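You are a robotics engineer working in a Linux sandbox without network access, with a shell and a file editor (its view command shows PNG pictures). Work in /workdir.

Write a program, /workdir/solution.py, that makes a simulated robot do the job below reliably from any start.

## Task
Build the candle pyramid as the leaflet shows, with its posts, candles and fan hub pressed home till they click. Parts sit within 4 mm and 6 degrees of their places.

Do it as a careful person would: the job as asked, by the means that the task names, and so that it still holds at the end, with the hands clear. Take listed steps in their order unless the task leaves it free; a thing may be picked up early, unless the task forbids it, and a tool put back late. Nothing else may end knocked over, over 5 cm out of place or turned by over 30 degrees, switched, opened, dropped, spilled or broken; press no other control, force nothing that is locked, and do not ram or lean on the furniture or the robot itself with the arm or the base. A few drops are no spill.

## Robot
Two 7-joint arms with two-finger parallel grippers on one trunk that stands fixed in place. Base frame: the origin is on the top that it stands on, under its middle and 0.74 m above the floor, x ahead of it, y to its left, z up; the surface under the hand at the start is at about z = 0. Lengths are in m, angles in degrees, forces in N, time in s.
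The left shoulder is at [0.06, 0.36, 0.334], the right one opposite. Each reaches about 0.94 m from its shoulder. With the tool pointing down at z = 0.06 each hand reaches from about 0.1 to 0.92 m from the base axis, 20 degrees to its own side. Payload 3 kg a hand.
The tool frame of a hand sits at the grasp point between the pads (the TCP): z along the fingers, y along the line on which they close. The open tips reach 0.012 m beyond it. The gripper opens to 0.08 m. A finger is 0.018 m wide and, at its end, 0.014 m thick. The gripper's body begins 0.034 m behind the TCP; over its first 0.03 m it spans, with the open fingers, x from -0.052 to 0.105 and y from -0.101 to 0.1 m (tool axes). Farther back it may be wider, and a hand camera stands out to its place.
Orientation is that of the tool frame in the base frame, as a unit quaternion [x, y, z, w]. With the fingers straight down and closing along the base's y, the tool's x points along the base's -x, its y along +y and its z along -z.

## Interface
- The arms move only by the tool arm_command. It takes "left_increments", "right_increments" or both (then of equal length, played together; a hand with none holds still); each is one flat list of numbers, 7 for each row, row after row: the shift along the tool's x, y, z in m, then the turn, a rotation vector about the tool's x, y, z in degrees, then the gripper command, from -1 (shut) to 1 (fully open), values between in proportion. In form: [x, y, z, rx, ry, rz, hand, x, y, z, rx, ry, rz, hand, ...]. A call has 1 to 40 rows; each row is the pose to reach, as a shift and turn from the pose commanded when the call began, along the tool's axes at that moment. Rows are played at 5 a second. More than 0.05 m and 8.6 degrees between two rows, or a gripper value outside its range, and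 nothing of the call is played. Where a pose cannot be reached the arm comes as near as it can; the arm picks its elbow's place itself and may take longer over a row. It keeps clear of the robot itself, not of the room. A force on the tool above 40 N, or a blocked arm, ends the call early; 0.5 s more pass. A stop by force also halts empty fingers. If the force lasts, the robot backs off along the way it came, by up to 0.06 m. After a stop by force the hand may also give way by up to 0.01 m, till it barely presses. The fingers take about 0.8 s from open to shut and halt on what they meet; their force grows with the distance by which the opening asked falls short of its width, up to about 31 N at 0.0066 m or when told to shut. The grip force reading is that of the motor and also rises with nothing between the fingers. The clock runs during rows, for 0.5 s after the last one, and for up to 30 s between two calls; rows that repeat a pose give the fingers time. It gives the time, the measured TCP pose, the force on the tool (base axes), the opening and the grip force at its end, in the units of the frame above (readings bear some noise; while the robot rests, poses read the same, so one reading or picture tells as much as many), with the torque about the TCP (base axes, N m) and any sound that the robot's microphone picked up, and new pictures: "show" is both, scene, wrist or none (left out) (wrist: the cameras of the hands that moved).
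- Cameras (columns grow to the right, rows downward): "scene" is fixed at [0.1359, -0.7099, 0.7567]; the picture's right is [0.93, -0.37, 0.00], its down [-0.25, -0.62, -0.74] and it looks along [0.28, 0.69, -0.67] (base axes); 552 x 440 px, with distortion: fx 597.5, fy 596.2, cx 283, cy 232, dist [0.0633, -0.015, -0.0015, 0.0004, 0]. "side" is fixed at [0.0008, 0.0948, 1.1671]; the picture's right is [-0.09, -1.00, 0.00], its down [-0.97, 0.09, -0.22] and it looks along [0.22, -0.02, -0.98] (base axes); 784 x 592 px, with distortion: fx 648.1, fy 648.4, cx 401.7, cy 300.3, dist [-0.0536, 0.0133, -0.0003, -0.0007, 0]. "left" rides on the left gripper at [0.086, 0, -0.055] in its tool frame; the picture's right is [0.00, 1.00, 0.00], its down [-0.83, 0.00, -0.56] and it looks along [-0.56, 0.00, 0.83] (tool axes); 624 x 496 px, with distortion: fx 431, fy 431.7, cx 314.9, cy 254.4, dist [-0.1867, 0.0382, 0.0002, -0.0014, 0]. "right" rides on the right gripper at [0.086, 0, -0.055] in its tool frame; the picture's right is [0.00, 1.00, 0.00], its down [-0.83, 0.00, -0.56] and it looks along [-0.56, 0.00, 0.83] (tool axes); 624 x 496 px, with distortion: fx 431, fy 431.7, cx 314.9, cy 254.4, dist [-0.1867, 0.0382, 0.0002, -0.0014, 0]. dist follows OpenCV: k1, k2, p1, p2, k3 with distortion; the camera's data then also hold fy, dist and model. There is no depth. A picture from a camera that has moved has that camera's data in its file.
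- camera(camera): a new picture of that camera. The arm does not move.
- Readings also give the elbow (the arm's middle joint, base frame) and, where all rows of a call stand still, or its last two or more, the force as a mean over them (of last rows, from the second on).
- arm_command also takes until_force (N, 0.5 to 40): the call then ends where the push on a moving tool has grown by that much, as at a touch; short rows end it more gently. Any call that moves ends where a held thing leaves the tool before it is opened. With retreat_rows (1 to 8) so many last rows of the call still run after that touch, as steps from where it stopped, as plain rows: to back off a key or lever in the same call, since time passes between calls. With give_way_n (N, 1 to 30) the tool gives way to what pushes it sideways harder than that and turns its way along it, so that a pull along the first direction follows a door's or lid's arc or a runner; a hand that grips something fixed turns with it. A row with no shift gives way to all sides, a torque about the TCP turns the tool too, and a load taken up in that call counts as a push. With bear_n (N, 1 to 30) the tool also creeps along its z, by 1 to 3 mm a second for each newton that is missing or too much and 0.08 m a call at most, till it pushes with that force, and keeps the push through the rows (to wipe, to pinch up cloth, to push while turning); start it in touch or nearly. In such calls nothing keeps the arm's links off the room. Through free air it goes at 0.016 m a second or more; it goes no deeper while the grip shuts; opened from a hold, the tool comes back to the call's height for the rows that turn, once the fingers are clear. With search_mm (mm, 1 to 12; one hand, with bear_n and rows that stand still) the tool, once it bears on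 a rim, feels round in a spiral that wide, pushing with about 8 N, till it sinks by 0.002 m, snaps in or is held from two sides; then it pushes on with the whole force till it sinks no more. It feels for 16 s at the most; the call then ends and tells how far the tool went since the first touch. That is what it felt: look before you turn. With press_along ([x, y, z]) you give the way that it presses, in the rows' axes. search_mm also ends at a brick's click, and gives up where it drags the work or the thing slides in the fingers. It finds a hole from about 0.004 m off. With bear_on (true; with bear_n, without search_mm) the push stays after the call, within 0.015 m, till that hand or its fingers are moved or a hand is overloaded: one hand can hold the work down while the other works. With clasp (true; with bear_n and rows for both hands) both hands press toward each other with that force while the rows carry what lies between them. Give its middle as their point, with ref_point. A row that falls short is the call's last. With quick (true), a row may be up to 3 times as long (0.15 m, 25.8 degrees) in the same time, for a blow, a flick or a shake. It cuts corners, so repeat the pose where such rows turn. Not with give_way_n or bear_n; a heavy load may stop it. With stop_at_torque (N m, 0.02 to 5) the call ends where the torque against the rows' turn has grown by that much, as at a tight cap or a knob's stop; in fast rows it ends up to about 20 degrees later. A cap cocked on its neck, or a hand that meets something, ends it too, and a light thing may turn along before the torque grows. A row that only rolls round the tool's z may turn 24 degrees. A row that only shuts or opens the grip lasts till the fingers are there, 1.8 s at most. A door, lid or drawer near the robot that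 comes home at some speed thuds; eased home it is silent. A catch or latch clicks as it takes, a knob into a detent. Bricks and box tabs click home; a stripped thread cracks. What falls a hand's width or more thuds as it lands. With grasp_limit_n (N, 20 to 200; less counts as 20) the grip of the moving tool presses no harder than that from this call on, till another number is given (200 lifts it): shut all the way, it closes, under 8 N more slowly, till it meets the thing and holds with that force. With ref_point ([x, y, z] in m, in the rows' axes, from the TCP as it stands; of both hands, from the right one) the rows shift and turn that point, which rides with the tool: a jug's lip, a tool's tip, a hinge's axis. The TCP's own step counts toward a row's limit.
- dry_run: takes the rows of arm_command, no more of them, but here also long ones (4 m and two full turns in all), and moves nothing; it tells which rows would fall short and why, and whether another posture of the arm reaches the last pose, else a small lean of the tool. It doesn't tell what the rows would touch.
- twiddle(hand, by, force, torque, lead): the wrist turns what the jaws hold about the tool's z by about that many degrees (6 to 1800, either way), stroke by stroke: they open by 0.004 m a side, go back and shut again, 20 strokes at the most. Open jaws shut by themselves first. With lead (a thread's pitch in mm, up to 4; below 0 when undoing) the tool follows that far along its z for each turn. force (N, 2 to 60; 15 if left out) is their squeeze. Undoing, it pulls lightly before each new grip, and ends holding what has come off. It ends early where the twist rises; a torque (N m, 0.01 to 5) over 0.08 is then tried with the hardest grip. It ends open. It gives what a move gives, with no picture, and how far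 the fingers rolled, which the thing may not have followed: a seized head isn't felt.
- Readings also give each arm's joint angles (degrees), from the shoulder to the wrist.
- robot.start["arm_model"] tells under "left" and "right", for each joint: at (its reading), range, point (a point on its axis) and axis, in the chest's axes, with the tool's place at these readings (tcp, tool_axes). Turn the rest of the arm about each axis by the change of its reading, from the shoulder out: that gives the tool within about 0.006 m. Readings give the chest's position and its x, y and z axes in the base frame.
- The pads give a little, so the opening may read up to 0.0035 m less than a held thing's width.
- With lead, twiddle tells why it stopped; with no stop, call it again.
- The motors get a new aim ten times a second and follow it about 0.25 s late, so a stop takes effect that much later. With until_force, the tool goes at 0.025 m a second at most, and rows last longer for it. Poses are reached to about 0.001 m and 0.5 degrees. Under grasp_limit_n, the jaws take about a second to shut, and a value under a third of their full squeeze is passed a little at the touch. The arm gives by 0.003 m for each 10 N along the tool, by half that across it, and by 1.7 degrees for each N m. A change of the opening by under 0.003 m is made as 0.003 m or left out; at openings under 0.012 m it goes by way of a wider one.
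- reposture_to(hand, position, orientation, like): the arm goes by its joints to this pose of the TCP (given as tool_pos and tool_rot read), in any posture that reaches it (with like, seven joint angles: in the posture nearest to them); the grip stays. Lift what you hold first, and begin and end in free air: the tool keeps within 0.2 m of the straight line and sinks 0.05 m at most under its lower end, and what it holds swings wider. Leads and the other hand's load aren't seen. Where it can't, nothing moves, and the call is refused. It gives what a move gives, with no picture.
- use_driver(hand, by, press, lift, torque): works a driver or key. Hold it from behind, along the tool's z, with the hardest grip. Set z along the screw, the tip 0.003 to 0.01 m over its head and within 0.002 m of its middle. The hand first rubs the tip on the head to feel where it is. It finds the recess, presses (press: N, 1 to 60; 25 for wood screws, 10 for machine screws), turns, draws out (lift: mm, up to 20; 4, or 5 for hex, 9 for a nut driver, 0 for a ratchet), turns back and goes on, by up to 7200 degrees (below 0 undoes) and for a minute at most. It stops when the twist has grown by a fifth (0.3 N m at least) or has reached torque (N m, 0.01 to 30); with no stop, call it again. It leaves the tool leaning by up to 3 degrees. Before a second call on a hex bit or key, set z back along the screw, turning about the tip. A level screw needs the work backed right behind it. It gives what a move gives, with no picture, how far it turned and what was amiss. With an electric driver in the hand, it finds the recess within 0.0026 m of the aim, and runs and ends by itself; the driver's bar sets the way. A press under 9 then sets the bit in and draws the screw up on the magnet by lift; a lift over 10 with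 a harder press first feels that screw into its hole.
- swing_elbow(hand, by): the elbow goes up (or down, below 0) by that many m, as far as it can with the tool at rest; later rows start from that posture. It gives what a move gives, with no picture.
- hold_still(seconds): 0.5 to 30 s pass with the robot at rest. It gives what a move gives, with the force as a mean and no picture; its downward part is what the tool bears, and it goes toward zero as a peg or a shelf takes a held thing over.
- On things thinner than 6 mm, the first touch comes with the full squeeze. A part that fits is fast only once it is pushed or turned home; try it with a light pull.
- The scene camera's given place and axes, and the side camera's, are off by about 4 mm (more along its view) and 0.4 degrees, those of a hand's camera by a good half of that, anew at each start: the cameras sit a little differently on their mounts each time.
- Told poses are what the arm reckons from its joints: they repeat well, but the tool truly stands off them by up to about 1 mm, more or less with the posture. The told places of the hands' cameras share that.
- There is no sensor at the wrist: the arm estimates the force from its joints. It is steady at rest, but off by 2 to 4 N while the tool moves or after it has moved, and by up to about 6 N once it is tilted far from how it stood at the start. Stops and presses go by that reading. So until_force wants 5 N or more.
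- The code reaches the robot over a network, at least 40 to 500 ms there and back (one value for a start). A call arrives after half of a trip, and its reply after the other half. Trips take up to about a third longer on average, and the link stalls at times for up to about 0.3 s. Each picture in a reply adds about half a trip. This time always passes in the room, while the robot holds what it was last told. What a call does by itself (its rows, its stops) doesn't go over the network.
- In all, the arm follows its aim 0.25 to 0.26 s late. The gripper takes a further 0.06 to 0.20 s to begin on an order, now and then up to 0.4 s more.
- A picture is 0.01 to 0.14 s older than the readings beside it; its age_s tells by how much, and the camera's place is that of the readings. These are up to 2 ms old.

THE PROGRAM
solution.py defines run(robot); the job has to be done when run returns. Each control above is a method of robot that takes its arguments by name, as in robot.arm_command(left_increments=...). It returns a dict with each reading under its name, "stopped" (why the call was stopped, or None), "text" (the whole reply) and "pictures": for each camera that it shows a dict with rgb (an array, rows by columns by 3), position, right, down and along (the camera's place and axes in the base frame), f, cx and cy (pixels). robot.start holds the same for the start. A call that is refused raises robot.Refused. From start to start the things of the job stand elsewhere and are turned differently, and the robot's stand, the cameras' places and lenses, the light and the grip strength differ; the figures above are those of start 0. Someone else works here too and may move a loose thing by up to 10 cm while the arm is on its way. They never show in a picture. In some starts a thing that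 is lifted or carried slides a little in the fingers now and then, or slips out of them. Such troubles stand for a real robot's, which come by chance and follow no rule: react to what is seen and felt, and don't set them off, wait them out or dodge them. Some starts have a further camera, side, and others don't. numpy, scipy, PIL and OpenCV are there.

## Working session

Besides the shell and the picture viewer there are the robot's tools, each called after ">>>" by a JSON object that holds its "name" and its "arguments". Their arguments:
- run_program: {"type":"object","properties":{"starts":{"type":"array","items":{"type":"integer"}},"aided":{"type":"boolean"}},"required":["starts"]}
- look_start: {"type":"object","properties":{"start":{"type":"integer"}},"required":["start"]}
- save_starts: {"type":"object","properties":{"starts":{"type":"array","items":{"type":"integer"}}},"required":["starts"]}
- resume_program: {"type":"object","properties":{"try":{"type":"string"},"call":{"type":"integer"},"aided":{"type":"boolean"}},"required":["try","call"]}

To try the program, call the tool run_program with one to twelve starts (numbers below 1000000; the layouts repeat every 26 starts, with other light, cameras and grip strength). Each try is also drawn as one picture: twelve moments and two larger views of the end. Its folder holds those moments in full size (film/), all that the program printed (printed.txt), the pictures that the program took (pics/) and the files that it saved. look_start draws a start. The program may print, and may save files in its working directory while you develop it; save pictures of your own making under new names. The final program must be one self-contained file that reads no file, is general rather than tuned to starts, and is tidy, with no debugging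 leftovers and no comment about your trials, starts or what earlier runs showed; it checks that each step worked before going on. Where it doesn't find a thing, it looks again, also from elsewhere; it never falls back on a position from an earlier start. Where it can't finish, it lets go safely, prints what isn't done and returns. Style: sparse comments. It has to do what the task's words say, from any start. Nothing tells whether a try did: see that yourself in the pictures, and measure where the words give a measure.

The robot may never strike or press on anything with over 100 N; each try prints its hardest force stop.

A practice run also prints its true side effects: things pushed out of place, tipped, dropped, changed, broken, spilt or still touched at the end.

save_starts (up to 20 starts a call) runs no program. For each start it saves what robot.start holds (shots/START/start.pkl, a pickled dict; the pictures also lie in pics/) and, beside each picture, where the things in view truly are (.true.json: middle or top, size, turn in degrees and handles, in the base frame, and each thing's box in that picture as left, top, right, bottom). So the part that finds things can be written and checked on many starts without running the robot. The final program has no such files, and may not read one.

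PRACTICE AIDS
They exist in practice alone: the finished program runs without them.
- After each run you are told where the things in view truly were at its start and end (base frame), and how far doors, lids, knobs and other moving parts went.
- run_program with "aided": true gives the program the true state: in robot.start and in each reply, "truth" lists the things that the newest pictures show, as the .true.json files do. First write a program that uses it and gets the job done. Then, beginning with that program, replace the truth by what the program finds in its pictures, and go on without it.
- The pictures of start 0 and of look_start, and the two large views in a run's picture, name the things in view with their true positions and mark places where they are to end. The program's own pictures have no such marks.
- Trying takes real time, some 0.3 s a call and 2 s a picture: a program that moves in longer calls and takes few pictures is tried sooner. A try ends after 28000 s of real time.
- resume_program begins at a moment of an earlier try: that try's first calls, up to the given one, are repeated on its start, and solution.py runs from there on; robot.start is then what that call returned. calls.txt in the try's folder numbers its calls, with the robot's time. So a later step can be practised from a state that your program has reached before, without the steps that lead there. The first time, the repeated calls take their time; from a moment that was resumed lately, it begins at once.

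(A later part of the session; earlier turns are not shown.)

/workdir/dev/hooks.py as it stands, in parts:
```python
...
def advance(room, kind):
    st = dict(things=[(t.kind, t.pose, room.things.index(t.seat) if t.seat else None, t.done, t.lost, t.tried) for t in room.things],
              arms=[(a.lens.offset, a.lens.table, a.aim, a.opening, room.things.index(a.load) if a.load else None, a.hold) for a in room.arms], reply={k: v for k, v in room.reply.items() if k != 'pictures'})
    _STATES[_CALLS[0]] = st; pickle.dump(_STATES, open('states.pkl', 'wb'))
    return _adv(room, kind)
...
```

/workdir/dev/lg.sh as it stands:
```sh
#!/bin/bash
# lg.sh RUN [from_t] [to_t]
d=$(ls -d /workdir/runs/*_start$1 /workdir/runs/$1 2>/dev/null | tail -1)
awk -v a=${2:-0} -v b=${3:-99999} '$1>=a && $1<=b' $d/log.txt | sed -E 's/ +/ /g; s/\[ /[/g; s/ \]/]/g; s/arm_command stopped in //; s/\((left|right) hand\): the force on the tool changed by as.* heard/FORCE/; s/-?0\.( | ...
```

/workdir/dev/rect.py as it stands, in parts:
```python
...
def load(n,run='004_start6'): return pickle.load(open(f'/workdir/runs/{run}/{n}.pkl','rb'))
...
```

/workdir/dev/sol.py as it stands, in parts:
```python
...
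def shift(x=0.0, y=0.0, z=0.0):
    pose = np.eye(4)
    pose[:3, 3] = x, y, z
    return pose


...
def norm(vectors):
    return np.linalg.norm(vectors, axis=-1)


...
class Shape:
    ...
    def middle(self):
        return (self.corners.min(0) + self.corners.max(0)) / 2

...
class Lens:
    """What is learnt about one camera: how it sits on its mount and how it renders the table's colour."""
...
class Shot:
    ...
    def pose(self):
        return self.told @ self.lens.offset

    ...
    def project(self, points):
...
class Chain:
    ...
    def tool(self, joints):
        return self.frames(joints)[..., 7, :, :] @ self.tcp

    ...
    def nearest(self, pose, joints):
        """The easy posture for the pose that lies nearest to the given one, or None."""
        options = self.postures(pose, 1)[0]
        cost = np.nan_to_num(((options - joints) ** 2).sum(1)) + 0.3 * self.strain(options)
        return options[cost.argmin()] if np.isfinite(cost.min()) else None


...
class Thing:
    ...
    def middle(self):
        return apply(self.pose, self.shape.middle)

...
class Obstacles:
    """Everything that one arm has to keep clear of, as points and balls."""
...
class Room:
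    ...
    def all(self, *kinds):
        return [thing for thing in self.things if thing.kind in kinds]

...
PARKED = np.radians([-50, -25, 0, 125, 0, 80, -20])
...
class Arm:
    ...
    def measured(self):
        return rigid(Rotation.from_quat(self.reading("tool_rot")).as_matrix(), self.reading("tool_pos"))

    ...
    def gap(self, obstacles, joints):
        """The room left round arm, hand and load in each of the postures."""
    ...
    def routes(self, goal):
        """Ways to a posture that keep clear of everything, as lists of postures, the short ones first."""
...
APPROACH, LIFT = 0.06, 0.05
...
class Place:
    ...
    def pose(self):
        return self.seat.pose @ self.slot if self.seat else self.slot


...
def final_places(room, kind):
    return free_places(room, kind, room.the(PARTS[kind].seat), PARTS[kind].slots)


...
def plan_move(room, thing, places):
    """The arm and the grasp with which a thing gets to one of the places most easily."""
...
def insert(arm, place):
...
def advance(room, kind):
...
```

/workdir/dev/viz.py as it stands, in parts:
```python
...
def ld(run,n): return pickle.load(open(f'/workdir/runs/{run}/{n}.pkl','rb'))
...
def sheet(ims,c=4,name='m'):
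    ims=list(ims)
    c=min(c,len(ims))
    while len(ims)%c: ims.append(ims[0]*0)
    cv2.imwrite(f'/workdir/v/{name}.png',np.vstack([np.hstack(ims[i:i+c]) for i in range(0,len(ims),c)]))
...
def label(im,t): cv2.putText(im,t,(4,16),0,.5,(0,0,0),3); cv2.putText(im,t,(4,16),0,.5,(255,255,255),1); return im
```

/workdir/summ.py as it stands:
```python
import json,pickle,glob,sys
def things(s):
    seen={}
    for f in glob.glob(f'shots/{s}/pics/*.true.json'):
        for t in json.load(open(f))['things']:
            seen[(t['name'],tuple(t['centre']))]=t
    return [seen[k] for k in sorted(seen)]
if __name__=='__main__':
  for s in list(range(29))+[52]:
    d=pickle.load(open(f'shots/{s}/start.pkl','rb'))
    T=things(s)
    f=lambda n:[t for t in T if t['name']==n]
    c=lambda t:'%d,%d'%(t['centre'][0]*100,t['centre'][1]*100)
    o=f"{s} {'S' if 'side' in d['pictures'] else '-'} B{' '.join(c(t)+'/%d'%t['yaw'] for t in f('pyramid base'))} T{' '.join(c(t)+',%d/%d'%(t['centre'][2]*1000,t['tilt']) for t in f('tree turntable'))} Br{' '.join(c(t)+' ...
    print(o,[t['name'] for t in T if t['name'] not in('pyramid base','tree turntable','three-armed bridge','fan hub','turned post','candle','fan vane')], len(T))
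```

```bash
cd /workdir && for d in runs/015_*; do echo == $d; grep -E "SETBACK|END|REFUSED" $d/log.txt | cut -c1-130; done
```

```text
== runs/015_start53
 388.9 c164 SETBACK the candle is not where it was
 436.3 c193 SETBACK the right arm was stopped on its way: stopped (right hand): the force on the tool passed its limit at 83 N (th
 437.5 c194 SETBACK the right arm was stopped on its way: stopped (right hand): the force on the tool passed its limit at 40 N (th
 438.9 c195 SETBACK the right arm was stopped on its way: stopped (right hand): the force on the tool passed its limit at 55 N (th
 440.1 c196 SETBACK the right arm was stopped on its way: stopped (right hand): the force on the tool passed its limit at 40 N (th
 441.7 c197 SETBACK the right arm was stopped on its way: stopped (right hand): the force on the tool passed its limit at 64 N (th
 442.9 c198 SETBACK the right arm was stopped on its way: stopped (right hand): the force on the tool passed its limit at 57 N (th
 444.2 c199 SETBACK the right arm was stopped on its way: stopped (right hand): the force on the tool passed its limit at 60 N (th
 445.3 c200 SETBACK the right arm was stopped on its way: stopped (right hand): the force on the tool passed its limit at 40 N (th
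 446.6 c201 SETBACK the right arm was stopped on its way: stopped (right hand): the force on the tool passed its limit at 52 N (th
 448.0 c202 SETBACK the right arm was stopped on its way: stopped (right hand): the force on the tool passed its limit at 40 N (th
 449.2 c203 SETBACK the right arm was stopped on its way: stopped (right hand): the force on the tool passed its limit at 50 N (th
 450.5 c204 SETBACK the right arm was stopped on its way: stopped (right hand): the force on the tool passed its limit at 57 N (th
 451.7 c205 SETBACK the right arm was stopped on its way: stopped (right hand): the force on the tool passed its limit at 46 N (th
 452.8 c206 SETBACK the right arm was stopped on its way: stopped (right hand): the force on the tool passed its limit at 40 N (th
 463.9 c212 SETBACK the right arm was stopped on its way: stopped (right hand): the force on the tool passed its limit at 74 N (th
 465.0 c213 SETBACK the right arm was stopped on its way: stopped (right hand): the force on the tool passed its limit at 40 N (th
 466.1 c214 SETBACK the right arm was stopped on its way: stopped (right hand): the force on the tool passed its limit at 40 N (th
 467.3 c215 SETBACK the right arm was stopped on its way: stopped (right hand): the force on the tool passed its limit at 40 N (th
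 477.7 c221 SETBACK the right arm was stopped on its way: stopped (right hand): the arm was blocked; the commanded pose is now the
 479.5 c222 SETBACK the right arm was stopped on its way: stopped (right hand): the arm was blocked (forearm on something outside)
 480.8 c223 SETBACK the right arm was stopped on its way: stopped (right hand): the arm was blocked (forearm on something outside)
 482.3 c224 SETBACK the right arm was stopped on its way: stopped (right hand): the arm was blocked (forearm on something outside)
 501.0 c234 SETBACK the right arm was stopped on its way: stopped (right hand): the force on the tool passed its limit at 40 N (th
 502.2 c235 SETBACK the right arm was stopped on its way: stopped (right hand): the force on the tool passed its limit at 48 N (th
 503.7 c236 SETBACK the right arm was stopped on its way: stopped (right hand): the force on the tool passed its limit at 49 N (th
 505.2 c237 SETBACK the right arm was stopped on its way: stopped (right hand): the force on the tool passed its limit at 48 N (th
 716.3 c342 SETBACK the hub was not reached, as the hand met something
 881.2 c431 SETBACK the right arm found no way to [ 0.2 -0.3  0.1]
1023.2 c509 SETBACK no grasp takes the vane to its place
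1036.4 c515 SETBACK no grasp takes the vane to its place
1049.8 c521 SETBACK no grasp takes the vane to its place
1049.8 c521 END cpu 187 ['t', 'b', 'h', 'c', 'c', 'c', 'p', 'p', 'p', 'v', 'v', 'v', 'v', 'v']
== runs/015_start54
 629.5 c268 SETBACK the right arm was stopped on its way: stopped (right hand): the force on the tool passed its limit at 40 N (th
 791.7 c351 SETBACK the right arm found no way to [0.2 0.  0.1]
 876.7 c388 SETBACK the left arm found no way to [ 0.3 -0.4  0.1]
 888.0 c394 SETBACK the left arm found no way to [ 0.3 -0.4  0.1]
 899.5 c400 SETBACK the left arm found no way to [ 0.3 -0.4  0.1]
 899.5 c400 END cpu 145 ['t', 'b', 'h', 'c', 'c', 'c', 'p', 'p', 'p', 'v', 'v', 'v', 'v', 'v']
== runs/015_start57
 632.4 c261 SETBACK the vane was not reached, as the hand met something
 668.3 c279 REFUSED reposture_to it found no way there; nothing moved [  68.8   45.3    4.3   87.3  -17.3   58.1 -177. ]
 670.0 c281 REFUSED reposture_to it found no way there; nothing moved [  68.8   45.3    4.3   87.3  -17.3   58.1 -177. ]
 674.8 c284 REFUSED reposture_to it found no way there; nothing moved [  68.8   45.3    4.3   87.3  -17.3   58.1 -177. ]
 674.8 c284 SETBACK the right arm found no way to [0.3 0.3 0.1]
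 815.7 c356 SETBACK no place
 815.7 c356 SETBACK no place
 815.7 c356 END cpu 127 ['t', 'b', 'h', 'c', 'c', 'c', 'p', 'p', 'p', 'v', 'v', 'v']
== runs/015_start63
 339.7 c141 SETBACK the right arm found no way to [0.3 0.4 0.1]
 350.1 c147 SETBACK the right arm found no way to [0.3 0.4 0.1]
 361.2 c153 SETBACK the right arm found no way to [0.3 0.4 0.1]
 371.6 c159 SETBACK the right arm found no way to [0.3 0.4 0.1]
 371.6 c159 END cpu 74 ['t', 'p', 'p', 'p']
== runs/015_start68
 260.3 c116 REFUSED reposture_to it found no way there; nothing moved [ 67.   31.2   7.1  93.7  -4.3  55.1 -89. ]
 260.3 c117 REFUSED reposture_to it found no way there; nothing moved [ 66.4  29.2   7.9  92.4  -4.3  58.5 -89. ]
 262.7 c119 REFUSED reposture_to it found no way there; nothing moved [ 67.   31.2   7.1  93.7  -4.3  55.1 -89. ]
 265.0 c121 REFUSED reposture_to it found no way there; nothing moved [ 67.   31.2   7.1  93.7  -4.3  55.1 -89. ]
 265.0 c121 SETBACK the right arm found no way to [0.3 0.3 0.2]
 266.2 c123 REFUSED reposture_to it found no way there; nothing moved [  71.6   31.     1.7   93.7   -0.9   55.  -121. ]
 266.2 c124 REFUSED reposture_to it found no way there; nothing moved [  71.4   28.9    1.9   92.4   -0.9   58.4 -121. ]
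 268.4 c126 REFUSED reposture_to it found no way there; nothing moved [  71.6   31.     1.7   93.7   -0.9   55.  -121. ]
 275.1 c128 REFUSED reposture_to it found no way there; nothing moved [  71.6   31.     1.7   93.7   -0.9   55.  -121. ]
 275.1 c128 SETBACK the right arm found no way to [0.3 0.3 0.2]
 276.2 c130 REFUSED reposture_to it found no way there; nothing moved [ 62.5  31.6  12.4  93.7  -7.7  55.4 -57. ]
 276.2 c131 REFUSED reposture_to it found no way there; nothing moved [ 64.   29.4  10.8  92.3  -6.   58.6 -58. ]
 279.2 c133 REFUSED reposture_to it found no way there; nothing moved [ 62.5  31.6  12.4  93.7  -7.7  55.4 -57. ]
 339.6 c160 SETBACK the right arm found no way to [0.3 0.4 0.1]
 347.9 c165 SETBACK the left arm found no way to [0.3 0.5 0.1]
 360.5 c171 SETBACK the right arm found no way to [0.3 0.4 0.1]
 375.4 c180 SETBACK the bridge was not reached, as the hand met something
 375.4 c180 END cpu 86 ['t', 'p', 'p', 'p']
== runs/015_start72
 536.6 c227 SETBACK the right arm found no way to [ 0.5 -0.2  0.1]
 627.1 c276 SETBACK the right arm found no way to [ 0.2 -0.4  0.1]
 631.5 c277 SETBACK the right arm found no way to [ 0.3 -0.4  0.1]
 682.8 c302 SETBACK the left arm found no way to [ 0.3 -0.3  0.1]
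 705.9 c313 SETBACK the left arm found no way to [ 0.1 -0.2  0.1]
 705.9 c313 END cpu 128 ['t', 'b', 'h', 'c', 'c', 'c', 'p', 'p', 'p', 'v', 'v']
```

```bash
cd /workdir && bash dev/lg.sh 015_start53 380 440 | cut -c1-200; bash dev/lg.sh 015_start53 452 530 | grep -v SETBACK | cut -c1-130| grep -v "! rep"; bash dev/lg.sh 015_start53 690 790 | grep -v " snap [0-9]"
```

```text
 380.2 c161 snap 50 r res [-0.9 0.6 -0.5 0.1 -0.2 0] q [-45 32 -12 121 -16 79 21]
 380.2 c161 f45 inspect candle [49, 50] q0.38 d [-6.6 -4.9 0.4 -1. 1. 1.6] -> [179.1 -685.9 13.6] [-67.3 88.1 122.5]
 380.2 c161 take TAKE candle right cost 6.7 grasp [-2.9 0.1 58.8] [-1.6 -75. 180] open 26
 388.9 c164 snap 51 r res [0.1 0.7 0.2 0.2 -0.1 -0.1] q [-16 5 -61 165 74 20 -138]
 388.9 c164 f46 still_there candle [51] q0.37 REJECTED d [0.7 -0.5 2.8 0 -0.2 0] -> [176.5 -685. 12.8] [-72.2 88.2 117.6]
 388.9 c164 SETBACK the candle is not where it was
 392.4 c166 snap 52 r res [-1.4 0.4 -0.4 0.2 0 0.2] q [-60 -26 4 145 -23 79 -48]
 394.5 c168 snap 53 r res [0.1 0.3 0.6 0 -0.1 0] q [-94 -23 -11 145 2 73 -78]
 398.0 c170 snap 54 r res [-0.5 1.2 0.5 0 0 0.1] q [-60 11 -12 141 -4 57 -9]
 400.6 c172 snap 55 r res [-0.5 0.3 -0.2 0 0 -0.1] q [-46 31 -12 122 -17 78 21]
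 400.6 c172 f47 inspect candle [54, 55] q0.38 REJECTED d [-4.7 0.3 0.8 -0.4 -3.7 -4.5] -> [95.1 -671.2 11.8] [-60.3 84.1 -50.5]
 403.5 c174 snap 56 r res [-0.3 1.1 -0.4 0.4 0 -0.1] q [-55 9 -14 106 -3 95 -9]
 406.3 c176 snap 57 r res [-0.7 -0.1 0.4 0 0 0] q [-76 28 -10 85 2 99 -80]
 410.7 c178 snap 58 r res [-1.1 0.1 0.1 0.1 0 0] q [-12 -26 3 143 -4 92 -9]
 413.1 c180 snap 59 r res [-0.9 -0.2 0 0 0.1 0] q [-48 13 -1 115 9 106 -29]
 416.9 c182 snap 60 r res [-1.1 0.8 0.2 0.3 0.1 -0.1] q [-40 -12 -4 131 5 75 -19]
 420.1 c184 snap 61 r res [-0.1 -0.6 -0.6 -0.2 0.2 0] q [-13 22 2 95 -32 94 -69]
 423.7 c186 snap 62 r res [0 0 0.2 -0.3 0.1 0] q [-40 32 12 76 -37 76 -79]
 426.9 c188 snap 63 r res [-0.8 0.2 0.1 0 -0.1 -0.2] q [-52 22 -7 93 18 73 -39]
 431.2 c190 snap 64 r res [-0.4 0.7 0.4 0.2 -0.2 -0.1] q [-56 12 -15 140 -3 57 -10]
 433.0 c192 snap 65 r res [-0.5 1.2 -0.4 0.2 0.1 0.1] q [-45 32 -12 120 -16 80 21]
 433.0 c192 f48 inspect candle [64, 65] q0.38 REJECTED d [-4.1 -3.8 0.7 0 0.6 1.3] -> [178.4 -685.8 11.3] [-76. 88.6 113.9]
 433.0 c193 ! reposture_to stopped (right hand): the force on the tool passed its limit at 83 N ( heard None F [-10.2, -1.8, -1.1] z 0.0395
 436.3 c193 SETBACK the right arm was stopped on its way: stopped (right hand): the force on the tool passed its limit at 83 N (the readings are from after the stop); the
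 436.3 c194 ! reposture_to stopped (right hand): the force on the tool passed its limit at 40 N ( heard None F [-2.4, -0.9, -1.0] z 0.0468
 437.5 c194 SETBACK the right arm was stopped on its way: stopped (right hand): the force on the tool passed its limit at 40 N (the readings are from after the stop); the
 437.5 c195 ! reposture_to stopped (right hand): the force on the tool passed its limit at 55 N ( heard None F [-4.3, -2.0, 0.3] z 0.0359
 438.9 c195 SETBACK the right arm was stopped on its way: stopped (right hand): the force on the tool passed its limit at 55 N (the readings are from after the stop); the
 438.9 c196 ! reposture_to stopped (right hand): the force on the tool passed its limit at 40 N ( heard None F [-0.2, -1.5, -0.5] z 0.0337
 458.2 c209 snap 66 r res [-0.3 1.3 0.7 0 0 -0.2] q [-37 27 -6 80 3 82 1]
 461.6 c211 snap 67 r res [0.1 -0.4 0.4 0.1 0 -0.1] q [-61 39 8 67 0 75 -100]
 470.4 c216 f49 inspect candle [] q0.00 REJECTED d [0 0 0 0 0 0] -> [701.9 -1053.2 7.] [-86.6 90 3.8]
 471.8 c218 snap 68 r res [-0.8 0.4 0.5 0 -0.1 -0.3] q [-44 -12 -1 131 6 75 -20]
 474.3 c220 snap 69 r res [-0.6 -0.4 -0.4 0.1 0.2 0.2] q [-13 21 2 96 -32 94 -69]
 486.4 c225 f50 inspect candle [] q0.00 REJECTED d [0 0 0 0 0 0] -> [701.9 -1053.2 6.9] [-86.4 90 4.]
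 488.5 c227 snap 70 r res [-0.3 0.7 0.4 -0.2 0.1 -0.2] q [-58 12 -14 140 -4 57 -10]
 491.1 c229 snap 71 r res [-0.2 0.4 0.5 0.2 0.2 0] q [-46 32 -11 122 -17 79 21]
 491.1 c229 f51 inspect candle [70, 71] q0.36 REJECTED d [-6.2 -2.6 -0.5 0.5 0.1 2.1] -> [174.1 -684.8 13.2] [-95.9 87.9 94.]
 494.0 c231 snap 72 r res [0 0.6 0.1 0.2 -0.1 0.1] q [-55 9 -14 106 -3 95 -9]
 496.9 c233 snap 73 r res [0.6 0.5 0.4 0 -0.1 0.2] q [-51 24 -6 90 1 97 71]
 507.8 c238 f52 inspect candle [] q0.00 REJECTED d [0 0 0 0 0 0] -> [701.9 -1053.2 7.] [-86.7 90 3.7]
 511.0 c240 snap 74 r res [0.1 -0.1 0.8 0.1 0.3 0] q [-1 9 4 107 -25 82 -49]
 513.8 c242 snap 75 r res [-0.7 -0.7 0.5 0 0.1 -0.2] q [-28 20 4 94 1 82 -89]
 518.7 c244 snap 76 r res [-0.9 0.5 -0.3 -0.1 -0.2 0.1] q [-12 -26 3 143 -3 92 -9]
 520.9 c246 snap 77 r res [-1.5 0.3 0.1 0 0.1 -0.1] q [-48 13 0 115 9 106 -29]
 527.0 c249 snap 78 l res [-0.2 -1.1 -0.1 0 0.1 0.2] q [-3 18 4 130 -1 81 1]
 529.2 c251 snap 79 l res [0 -0.5 -0.5 0.2 0 0] q [30 9 -9 142 -17 71 41]
 529.2 c251 f53 inspect candle [78, 79] q0.74 d [0.5 -1.1 0.5 0 -0.3 -2.2] -> [329.7 356.9 10.7] [-95. -0.1 -0.2]
 529.2 c251 take TAKE candle right cost 1.2 grasp [0 0 61.] [0 0 180] open 26
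 696.1 c333 f89 inspect hub [99, 100] q0.78 d [0.5 0.8 0.1 0.1 0 0] -> [169.5 19.9 0] [7.9 0 0]
 696.1 c333 take TAKE hub right cost 0.8 grasp [0 0 30.6] [-30 0 180] open 26
 711.3 c340 f90 still_there hub [101] q0.76 d [0.3 0 -1. -0.2 0.1 0] -> [169.8 20 -1.] [7.9 0 -0.1]
 711.3 c341 ! row 14 FORCE None F [-0.6, -0.4, 1.3] z 0.0303
 716.3 c342 SETBACK the hub was not reached, as the hand met something
 738.9 c355 f91 inspect hub [104, 105] q0.75 d [1. 0.5 0.1 -0.2 -0.1 0.2] -> [169.6 19.7 0.2] [7.9 -0.1 -0.2]
 743.2 c359 f92 inspect hub [106, 107] q0.72 d [-0.2 0.1 -0.3 0.1 0.1 -0.2] -> [169.3 19.8 -0.1] [7.7 0 -0.1]
 743.2 c359 take TAKE hub right cost 0.9 grasp [0 0 30.6] [0 0 180] open 26
 759.3 c366 f93 still_there hub [108] q0.74 d [0.3 0.1 -1. 0 0.1 0.2] -> [169.6 20 -1.] [7.9 0.2 -0.1]
 765.6 c370 f94 hold hub [109] q0.65 d [-1.1 0.4 -0.7 0 0 -0.6] -> pad [-1.1 -0.3 3.7] pitch -0.0 roll -0.0 w 13.1
 765.6 c370 put PUT hub cost 0.8 [397.1 55.2 188.3] [-0.3 0.1 0]
 771.7 c373 f95 hold hub [110] q0.64 d [0 0 0 -0.1 -0.1 0.1] -> pad [-1.1 -0.4 3.7] pitch 0.0 roll 0.0 w 13.1
 771.7 c373 f96 check_seat base [110] q0.59 d [-0.3 -0.5 0.4 -0.1 0 -0.1] -> [396.9 54.6 -0.4] [29.6 0.1 -0.1]
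 777.5 c376 f97 hold hub [111] q0.65 d [0.1 0 0 0 -0.1 0] -> pad [-1.1 -0.3 3.7] pitch 0.1 roll -0.0 w 13.1
 777.5 c376 f98 check_seat base [111] q0.56 d [0 0.2 -0.1 0 0 0] -> [396.8 54.7 -0.4] [29.6 0.1 -0.1]
 777.5 c377 ! row 14 FORCE None F [-1.8, -1.6, 0.7] z 0.2221
 783.3 c377 off [0.5 0.6 2.2 0.2 -0.1 0.2] F [-1.8 -1.6 0.7] w 13.1
 783.3 c378 ! row 7 FORCE snap F [-0.4, -0.6, -0.1] z 0.2208
 785.3 c378 off [0.3 0.8 0.9 0.2 0.1 0.2] F [-0.4 -0.6 -0.1] w 13.1
 788.4 c381 f99 check_seat base [112] q0.59 d [-0.2 -0.1 -0.3 0 0.2 0.1] -> [396.7 54.5 -0.7] [29.7 0.3 -0.1]
 788.4 c381 f100 put hub [112] q0.78 d [-0.5 -0.4 0.7 0.1 0 0.3] -> [396.9 55. 189.] [0 0.2 -0.1]
```

View /workdir/runs/015_start53/film.png

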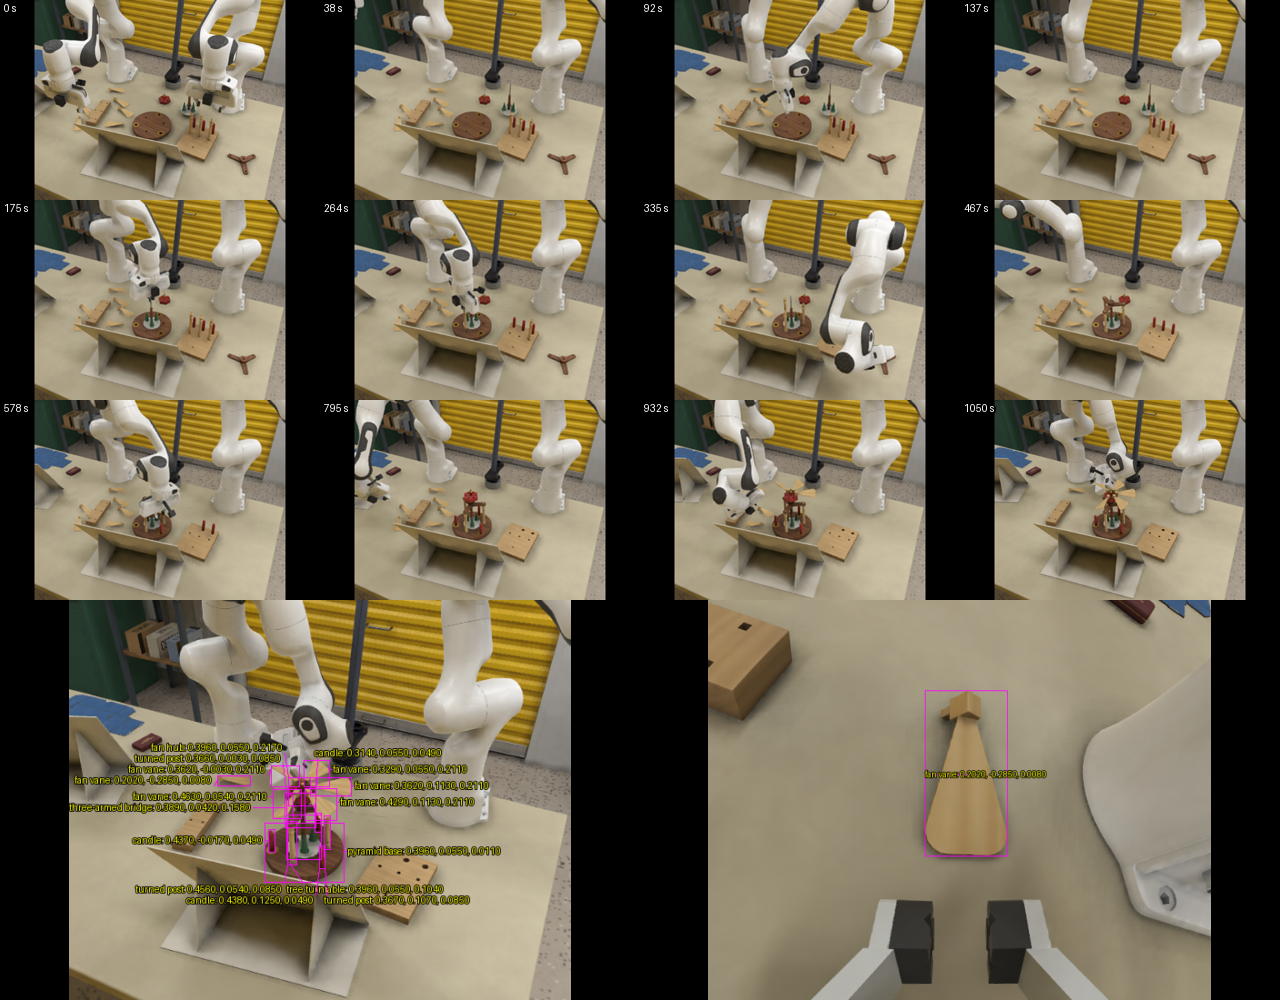

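```bash
cd /workdir && cat > dev/top.py <<'EOF'
import sys; sys.path.insert(0,'/workdir/dev')
from viz import *
ims=[]
for L in range(26):
    st=pickle.load(open(f'/workdir/shots/{L}/start.pkl','rb')); s=Shot(st['pictures']['side'],Lens())
    x,y=np.meshgrid(np.arange(1.1,-.1,-.006),np.arange(1.15,-1.15,-.006),indexing='ij'); px=s.project(np.dstack([x,y,0*x])).astype(np.float32)
    im=cv2.remap(cv2.GaussianBlur(s.rgb[:,:,::-1],(0,0),.8),px[...,0],px[...,1],cv2.INTER_LINEAR); ims.append(label(im,str(L)))
sheet(ims,4)
EOF
python dev/top.py
```

```text
(no output)
```

View /workdir/v/m.png

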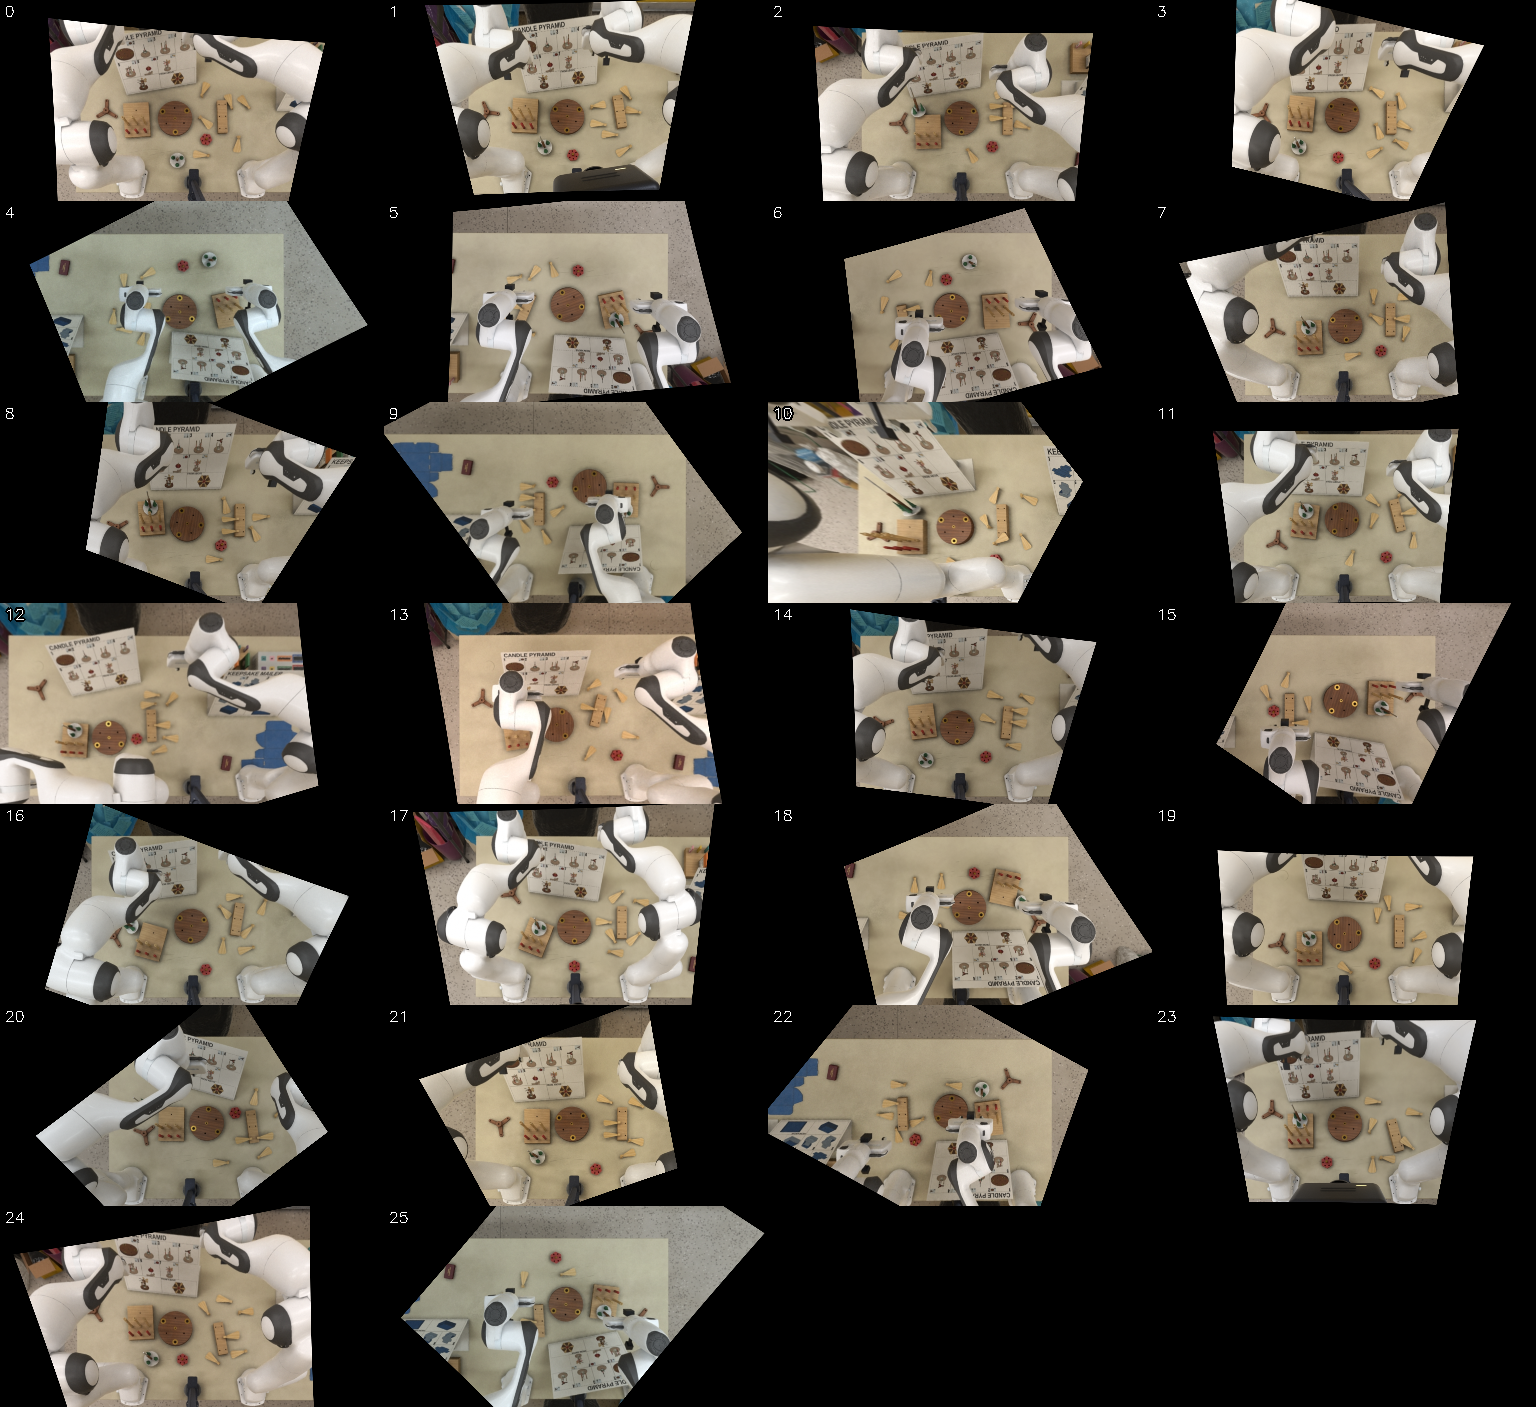

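```bash
cd /workdir
cat > dev/st.py <<'EOF'
import sys; sys.path.insert(0,'/workdir/dev')
from viz import *
class Fake:
    def __init__(s,st): s.start=pickle.load(open(f'/workdir/shots/{st%26}/start.pkl','rb'))
def state(run,call):
    S=ld(run,'states'); c=max(k for k in S if k<=call); st=S[c]
    room=Room(Fake(int(run.split('start')[1]))); room.floor=0; room.reply=dict(st['reply'])
    room.things=[Thing(k,p,None,d,l,tr) for k,p,s,d,l,tr in st['things']]
    for t,row in zip(room.things,st['things']): t.seat=None if row[2] is None else room.things[row[2]]
    for a,(off,tab,aim,op,load,hold) in zip(room.arms,st['arms']):
        a.lens.offset,a.lens.table,a.aim,a.opening,a.hold=off,tab,aim,op,hold; a.load=None if load is None else room.things[load]
    return room
def setq(arm,q):
    arm.room.reply[arm.hand+'_joint angles']=np.degrees(q); p=arm.chain.tool(q); arm.aim=p
    arm.room.reply[arm.hand+'_tool_pos']=p[:3,3]; arm.room.reply[arm.hand+'_tool_rot']=Rotation.from_matrix(p[:3,:3]).as_quat()
EOF
cat > dev/t1.py <<'EOF'
from st import *
for run,c,h in [('015_start63',141,1),('015_start72',227,1),('015_start72',276,1),('015_start54',351,1),('015_start54',388,0),('015_start68',165,0),('015_start53',431,1)]:
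    room=state(run,c); arm=room.arms[h]; prev=state(run,c-1)
    th=next(t for t,p in zip(room.things,prev.things) if len(t.tried)>len(p.tried)); th.tried=th.tried[:-1]
    ch=plan_move(room,th,final_places(room,th.kind)); pose=th.pose@ch.grasp.offered@shift(z=-APPROACH)
    goal=arm.chain.nearest(pose,ch.joints); ob=Obstacles(arm)
    print(run,c,th.kind,ch.arm.hand,np.degrees(arm.joints).round(),np.degrees(goal).round(),'gaps',arm.gap(ob,np.array([arm.joints,goal]))*1000,'z',arm.measured[:3,3],pose[:3,3])
    path=np.linspace(arm.joints,goal,12); P=arm.chain.tool(path)[:,:3,3]; print('   ',(arm.gap(ob,path)*1000).round(),'astray',norm(P-np.linspace(P[0],P[-1],12)).max(), next(arm.routes(goal),None) is not None)
EOF
cd dev && python t1.py
```

```text
Traceback (most recent call last):
  File "/workdir/dev/t1.py", line 4, in <module>
    th=next(t for t,p in zip(room.things,prev.things) if len(t.tried)>len(p.tried)); th.tried=th.tried[:-1]
StopIteration
```

```bash
cd /workdir && sed -i 's/t.done, t.lost, t.tried)/t.done, t.lost, list(t.tried))/' dev/hooks.py && cat > dev/t1.py <<'EOF'
from st import *
for run,c,h,xy,kind in [('015_start63',141,1,(.3,.4),'bridge'),('015_start72',227,1,(.5,-.2),'hub'),('015_start72',276,1,(.2,-.4),'vane'),('015_start54',351,1,(.2,0),'vane'),('015_start54',388,0,(.3,-.4),'vane'),('015_start68',165,0,(.3,.5),'bridge'),('015_start53',431,1,(.2,-.3),'vane')]:
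    room=state(run,c); arm=room.arms[h]
    th=min(room.all(kind),key=lambda t:norm(t.middle[:2]-xy)); th.tried=[]
    ch=plan_move(room,th,final_places(room,th.kind)); pose=th.pose@ch.grasp.offered@shift(z=-APPROACH); arm=ch.arm
    goal=arm.chain.nearest(pose,ch.joints); ob=Obstacles(arm)
    print(run,c,th.kind,ch.arm.hand,'%.1f'%ch.cost,np.degrees(arm.joints).round(),np.degrees(goal).round(),'gaps',arm.gap(ob,np.array([arm.joints,goal]))*1000,'z',arm.measured[:3,3],pose[:3,3])
    path=np.linspace(arm.joints,goal,12); P=arm.chain.tool(path)[:,:3,3]; print('   ',(arm.gap(ob,path)*1000).round(),'astray',norm(P-np.linspace(P[0],P[-1],12)).max(), next(arm.routes(goal),None) is not None)
print(room.arms[0].chain.tool(PARKED)[:3,3],room.arms[1].chain.tool(PARKED)[:3,3],np.degrees(room.arms[0].chain.limits))
EOF
cd dev && python t1.py
```

```text
015_start63 141 bridge right 1.2 [-48. -25.  -2. 125.  -1.  80. -19.] [  55.   71.   41.   53.  -42.   68. -130.] gaps [25.   22.65] z [ 0.33 -0.68  0.46] [0.26 0.4  0.08]
    [25. 25. 25. 25. 25. 25. 25.  4. 20. 25. 25. 23.] astray 0.39880525409315415 False
015_start72 227 hub right 0.4 [ 32.  30.  -6. 110. -11.  82.  41.] [ 23.   7.  -7. 155.   2.  18. -25.] gaps [24.46 10.62] z [ 0.5  -0.19  0.11] [ 0.45 -0.25  0.09]
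    [24. 18. 11. 10. 11. 14. 17.  7. -4. -3. -0. 11.] astray 0.019090928683959407 False
015_start72 276 vane right 8.3 [-38.  21. -17. 144.  21.  79. -19.] [  22.    8.  -59.  167. -151.  -21.   -9.] gaps [25.   21.94] z [ 0.23 -0.53  0.08] [ 0.2  -0.4   0.09]
    [25. 25. 25. 25. 25. 25. 25. 25. 25. 19. 25. 22.] astray 0.1948001049587291 False
015_start54 351 vane left 2.2 [ 27. -12.  23. 138.   7.  53.  46.] [ 57.  16.  16. 139. -19.  40. -57.] gaps [25.   14.83] z [ 0.36 -0.    0.29] [ 0.2  -0.06  0.08]
    [ 25.  25.  22.   5.   0.  -4.  -7. -19. -21. -19.  -6.  15.] astray 0.02000928282328187 False
015_start54 388 vane left 2.0 [-46. -25.  -3. 125.  -1.  80. -19.] [ 47.  62.  34.  73. -46.  43. -18.] gaps [25.   21.68] z [0.33 0.68 0.46] [ 0.32 -0.38  0.08]
    [25. 25. 25. 25. 25. 25. 12. -6.  4. 25. 25. 22.] astray 0.3893420895631803 False
015_start68 165 bridge right 2.3 [-48. -25.  -2. 125.  -1.  80. -19.] [  70.   60.    4.   75.   -8.   15. -177.] gaps [25. 25.] z [ 0.33 -0.68  0.46] [0.3  0.43 0.07]
    [25. 25. 25. 25. 25. 25. 25.  9. -3. 12. 25. 25.] astray 0.4373816651704657 False
015_start53 431 vane right 10.2 [ 10.  20. -18. 146.  23.  78. -19.] [ -12.   13.  -11.  162. -145.  -25. -176.] gaps [25.   15.29] z [ 0.29 -0.34  0.08] [ 0.23 -0.34  0.08]
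    [25. 25. 16.  9.  8.  8.  8. 12. 20. 25. 25. 15.] astray 0.19527613408458766 False
[0.33 0.68 0.46] [ 0.33 -0.68  0.46] [[-164.  164.]
 [ -99.   99.]
 [-164.  164.]
 [  14.  174.]
 [-164.  164.]
 [ -33.  138.]
 [-209.  119.]]
```

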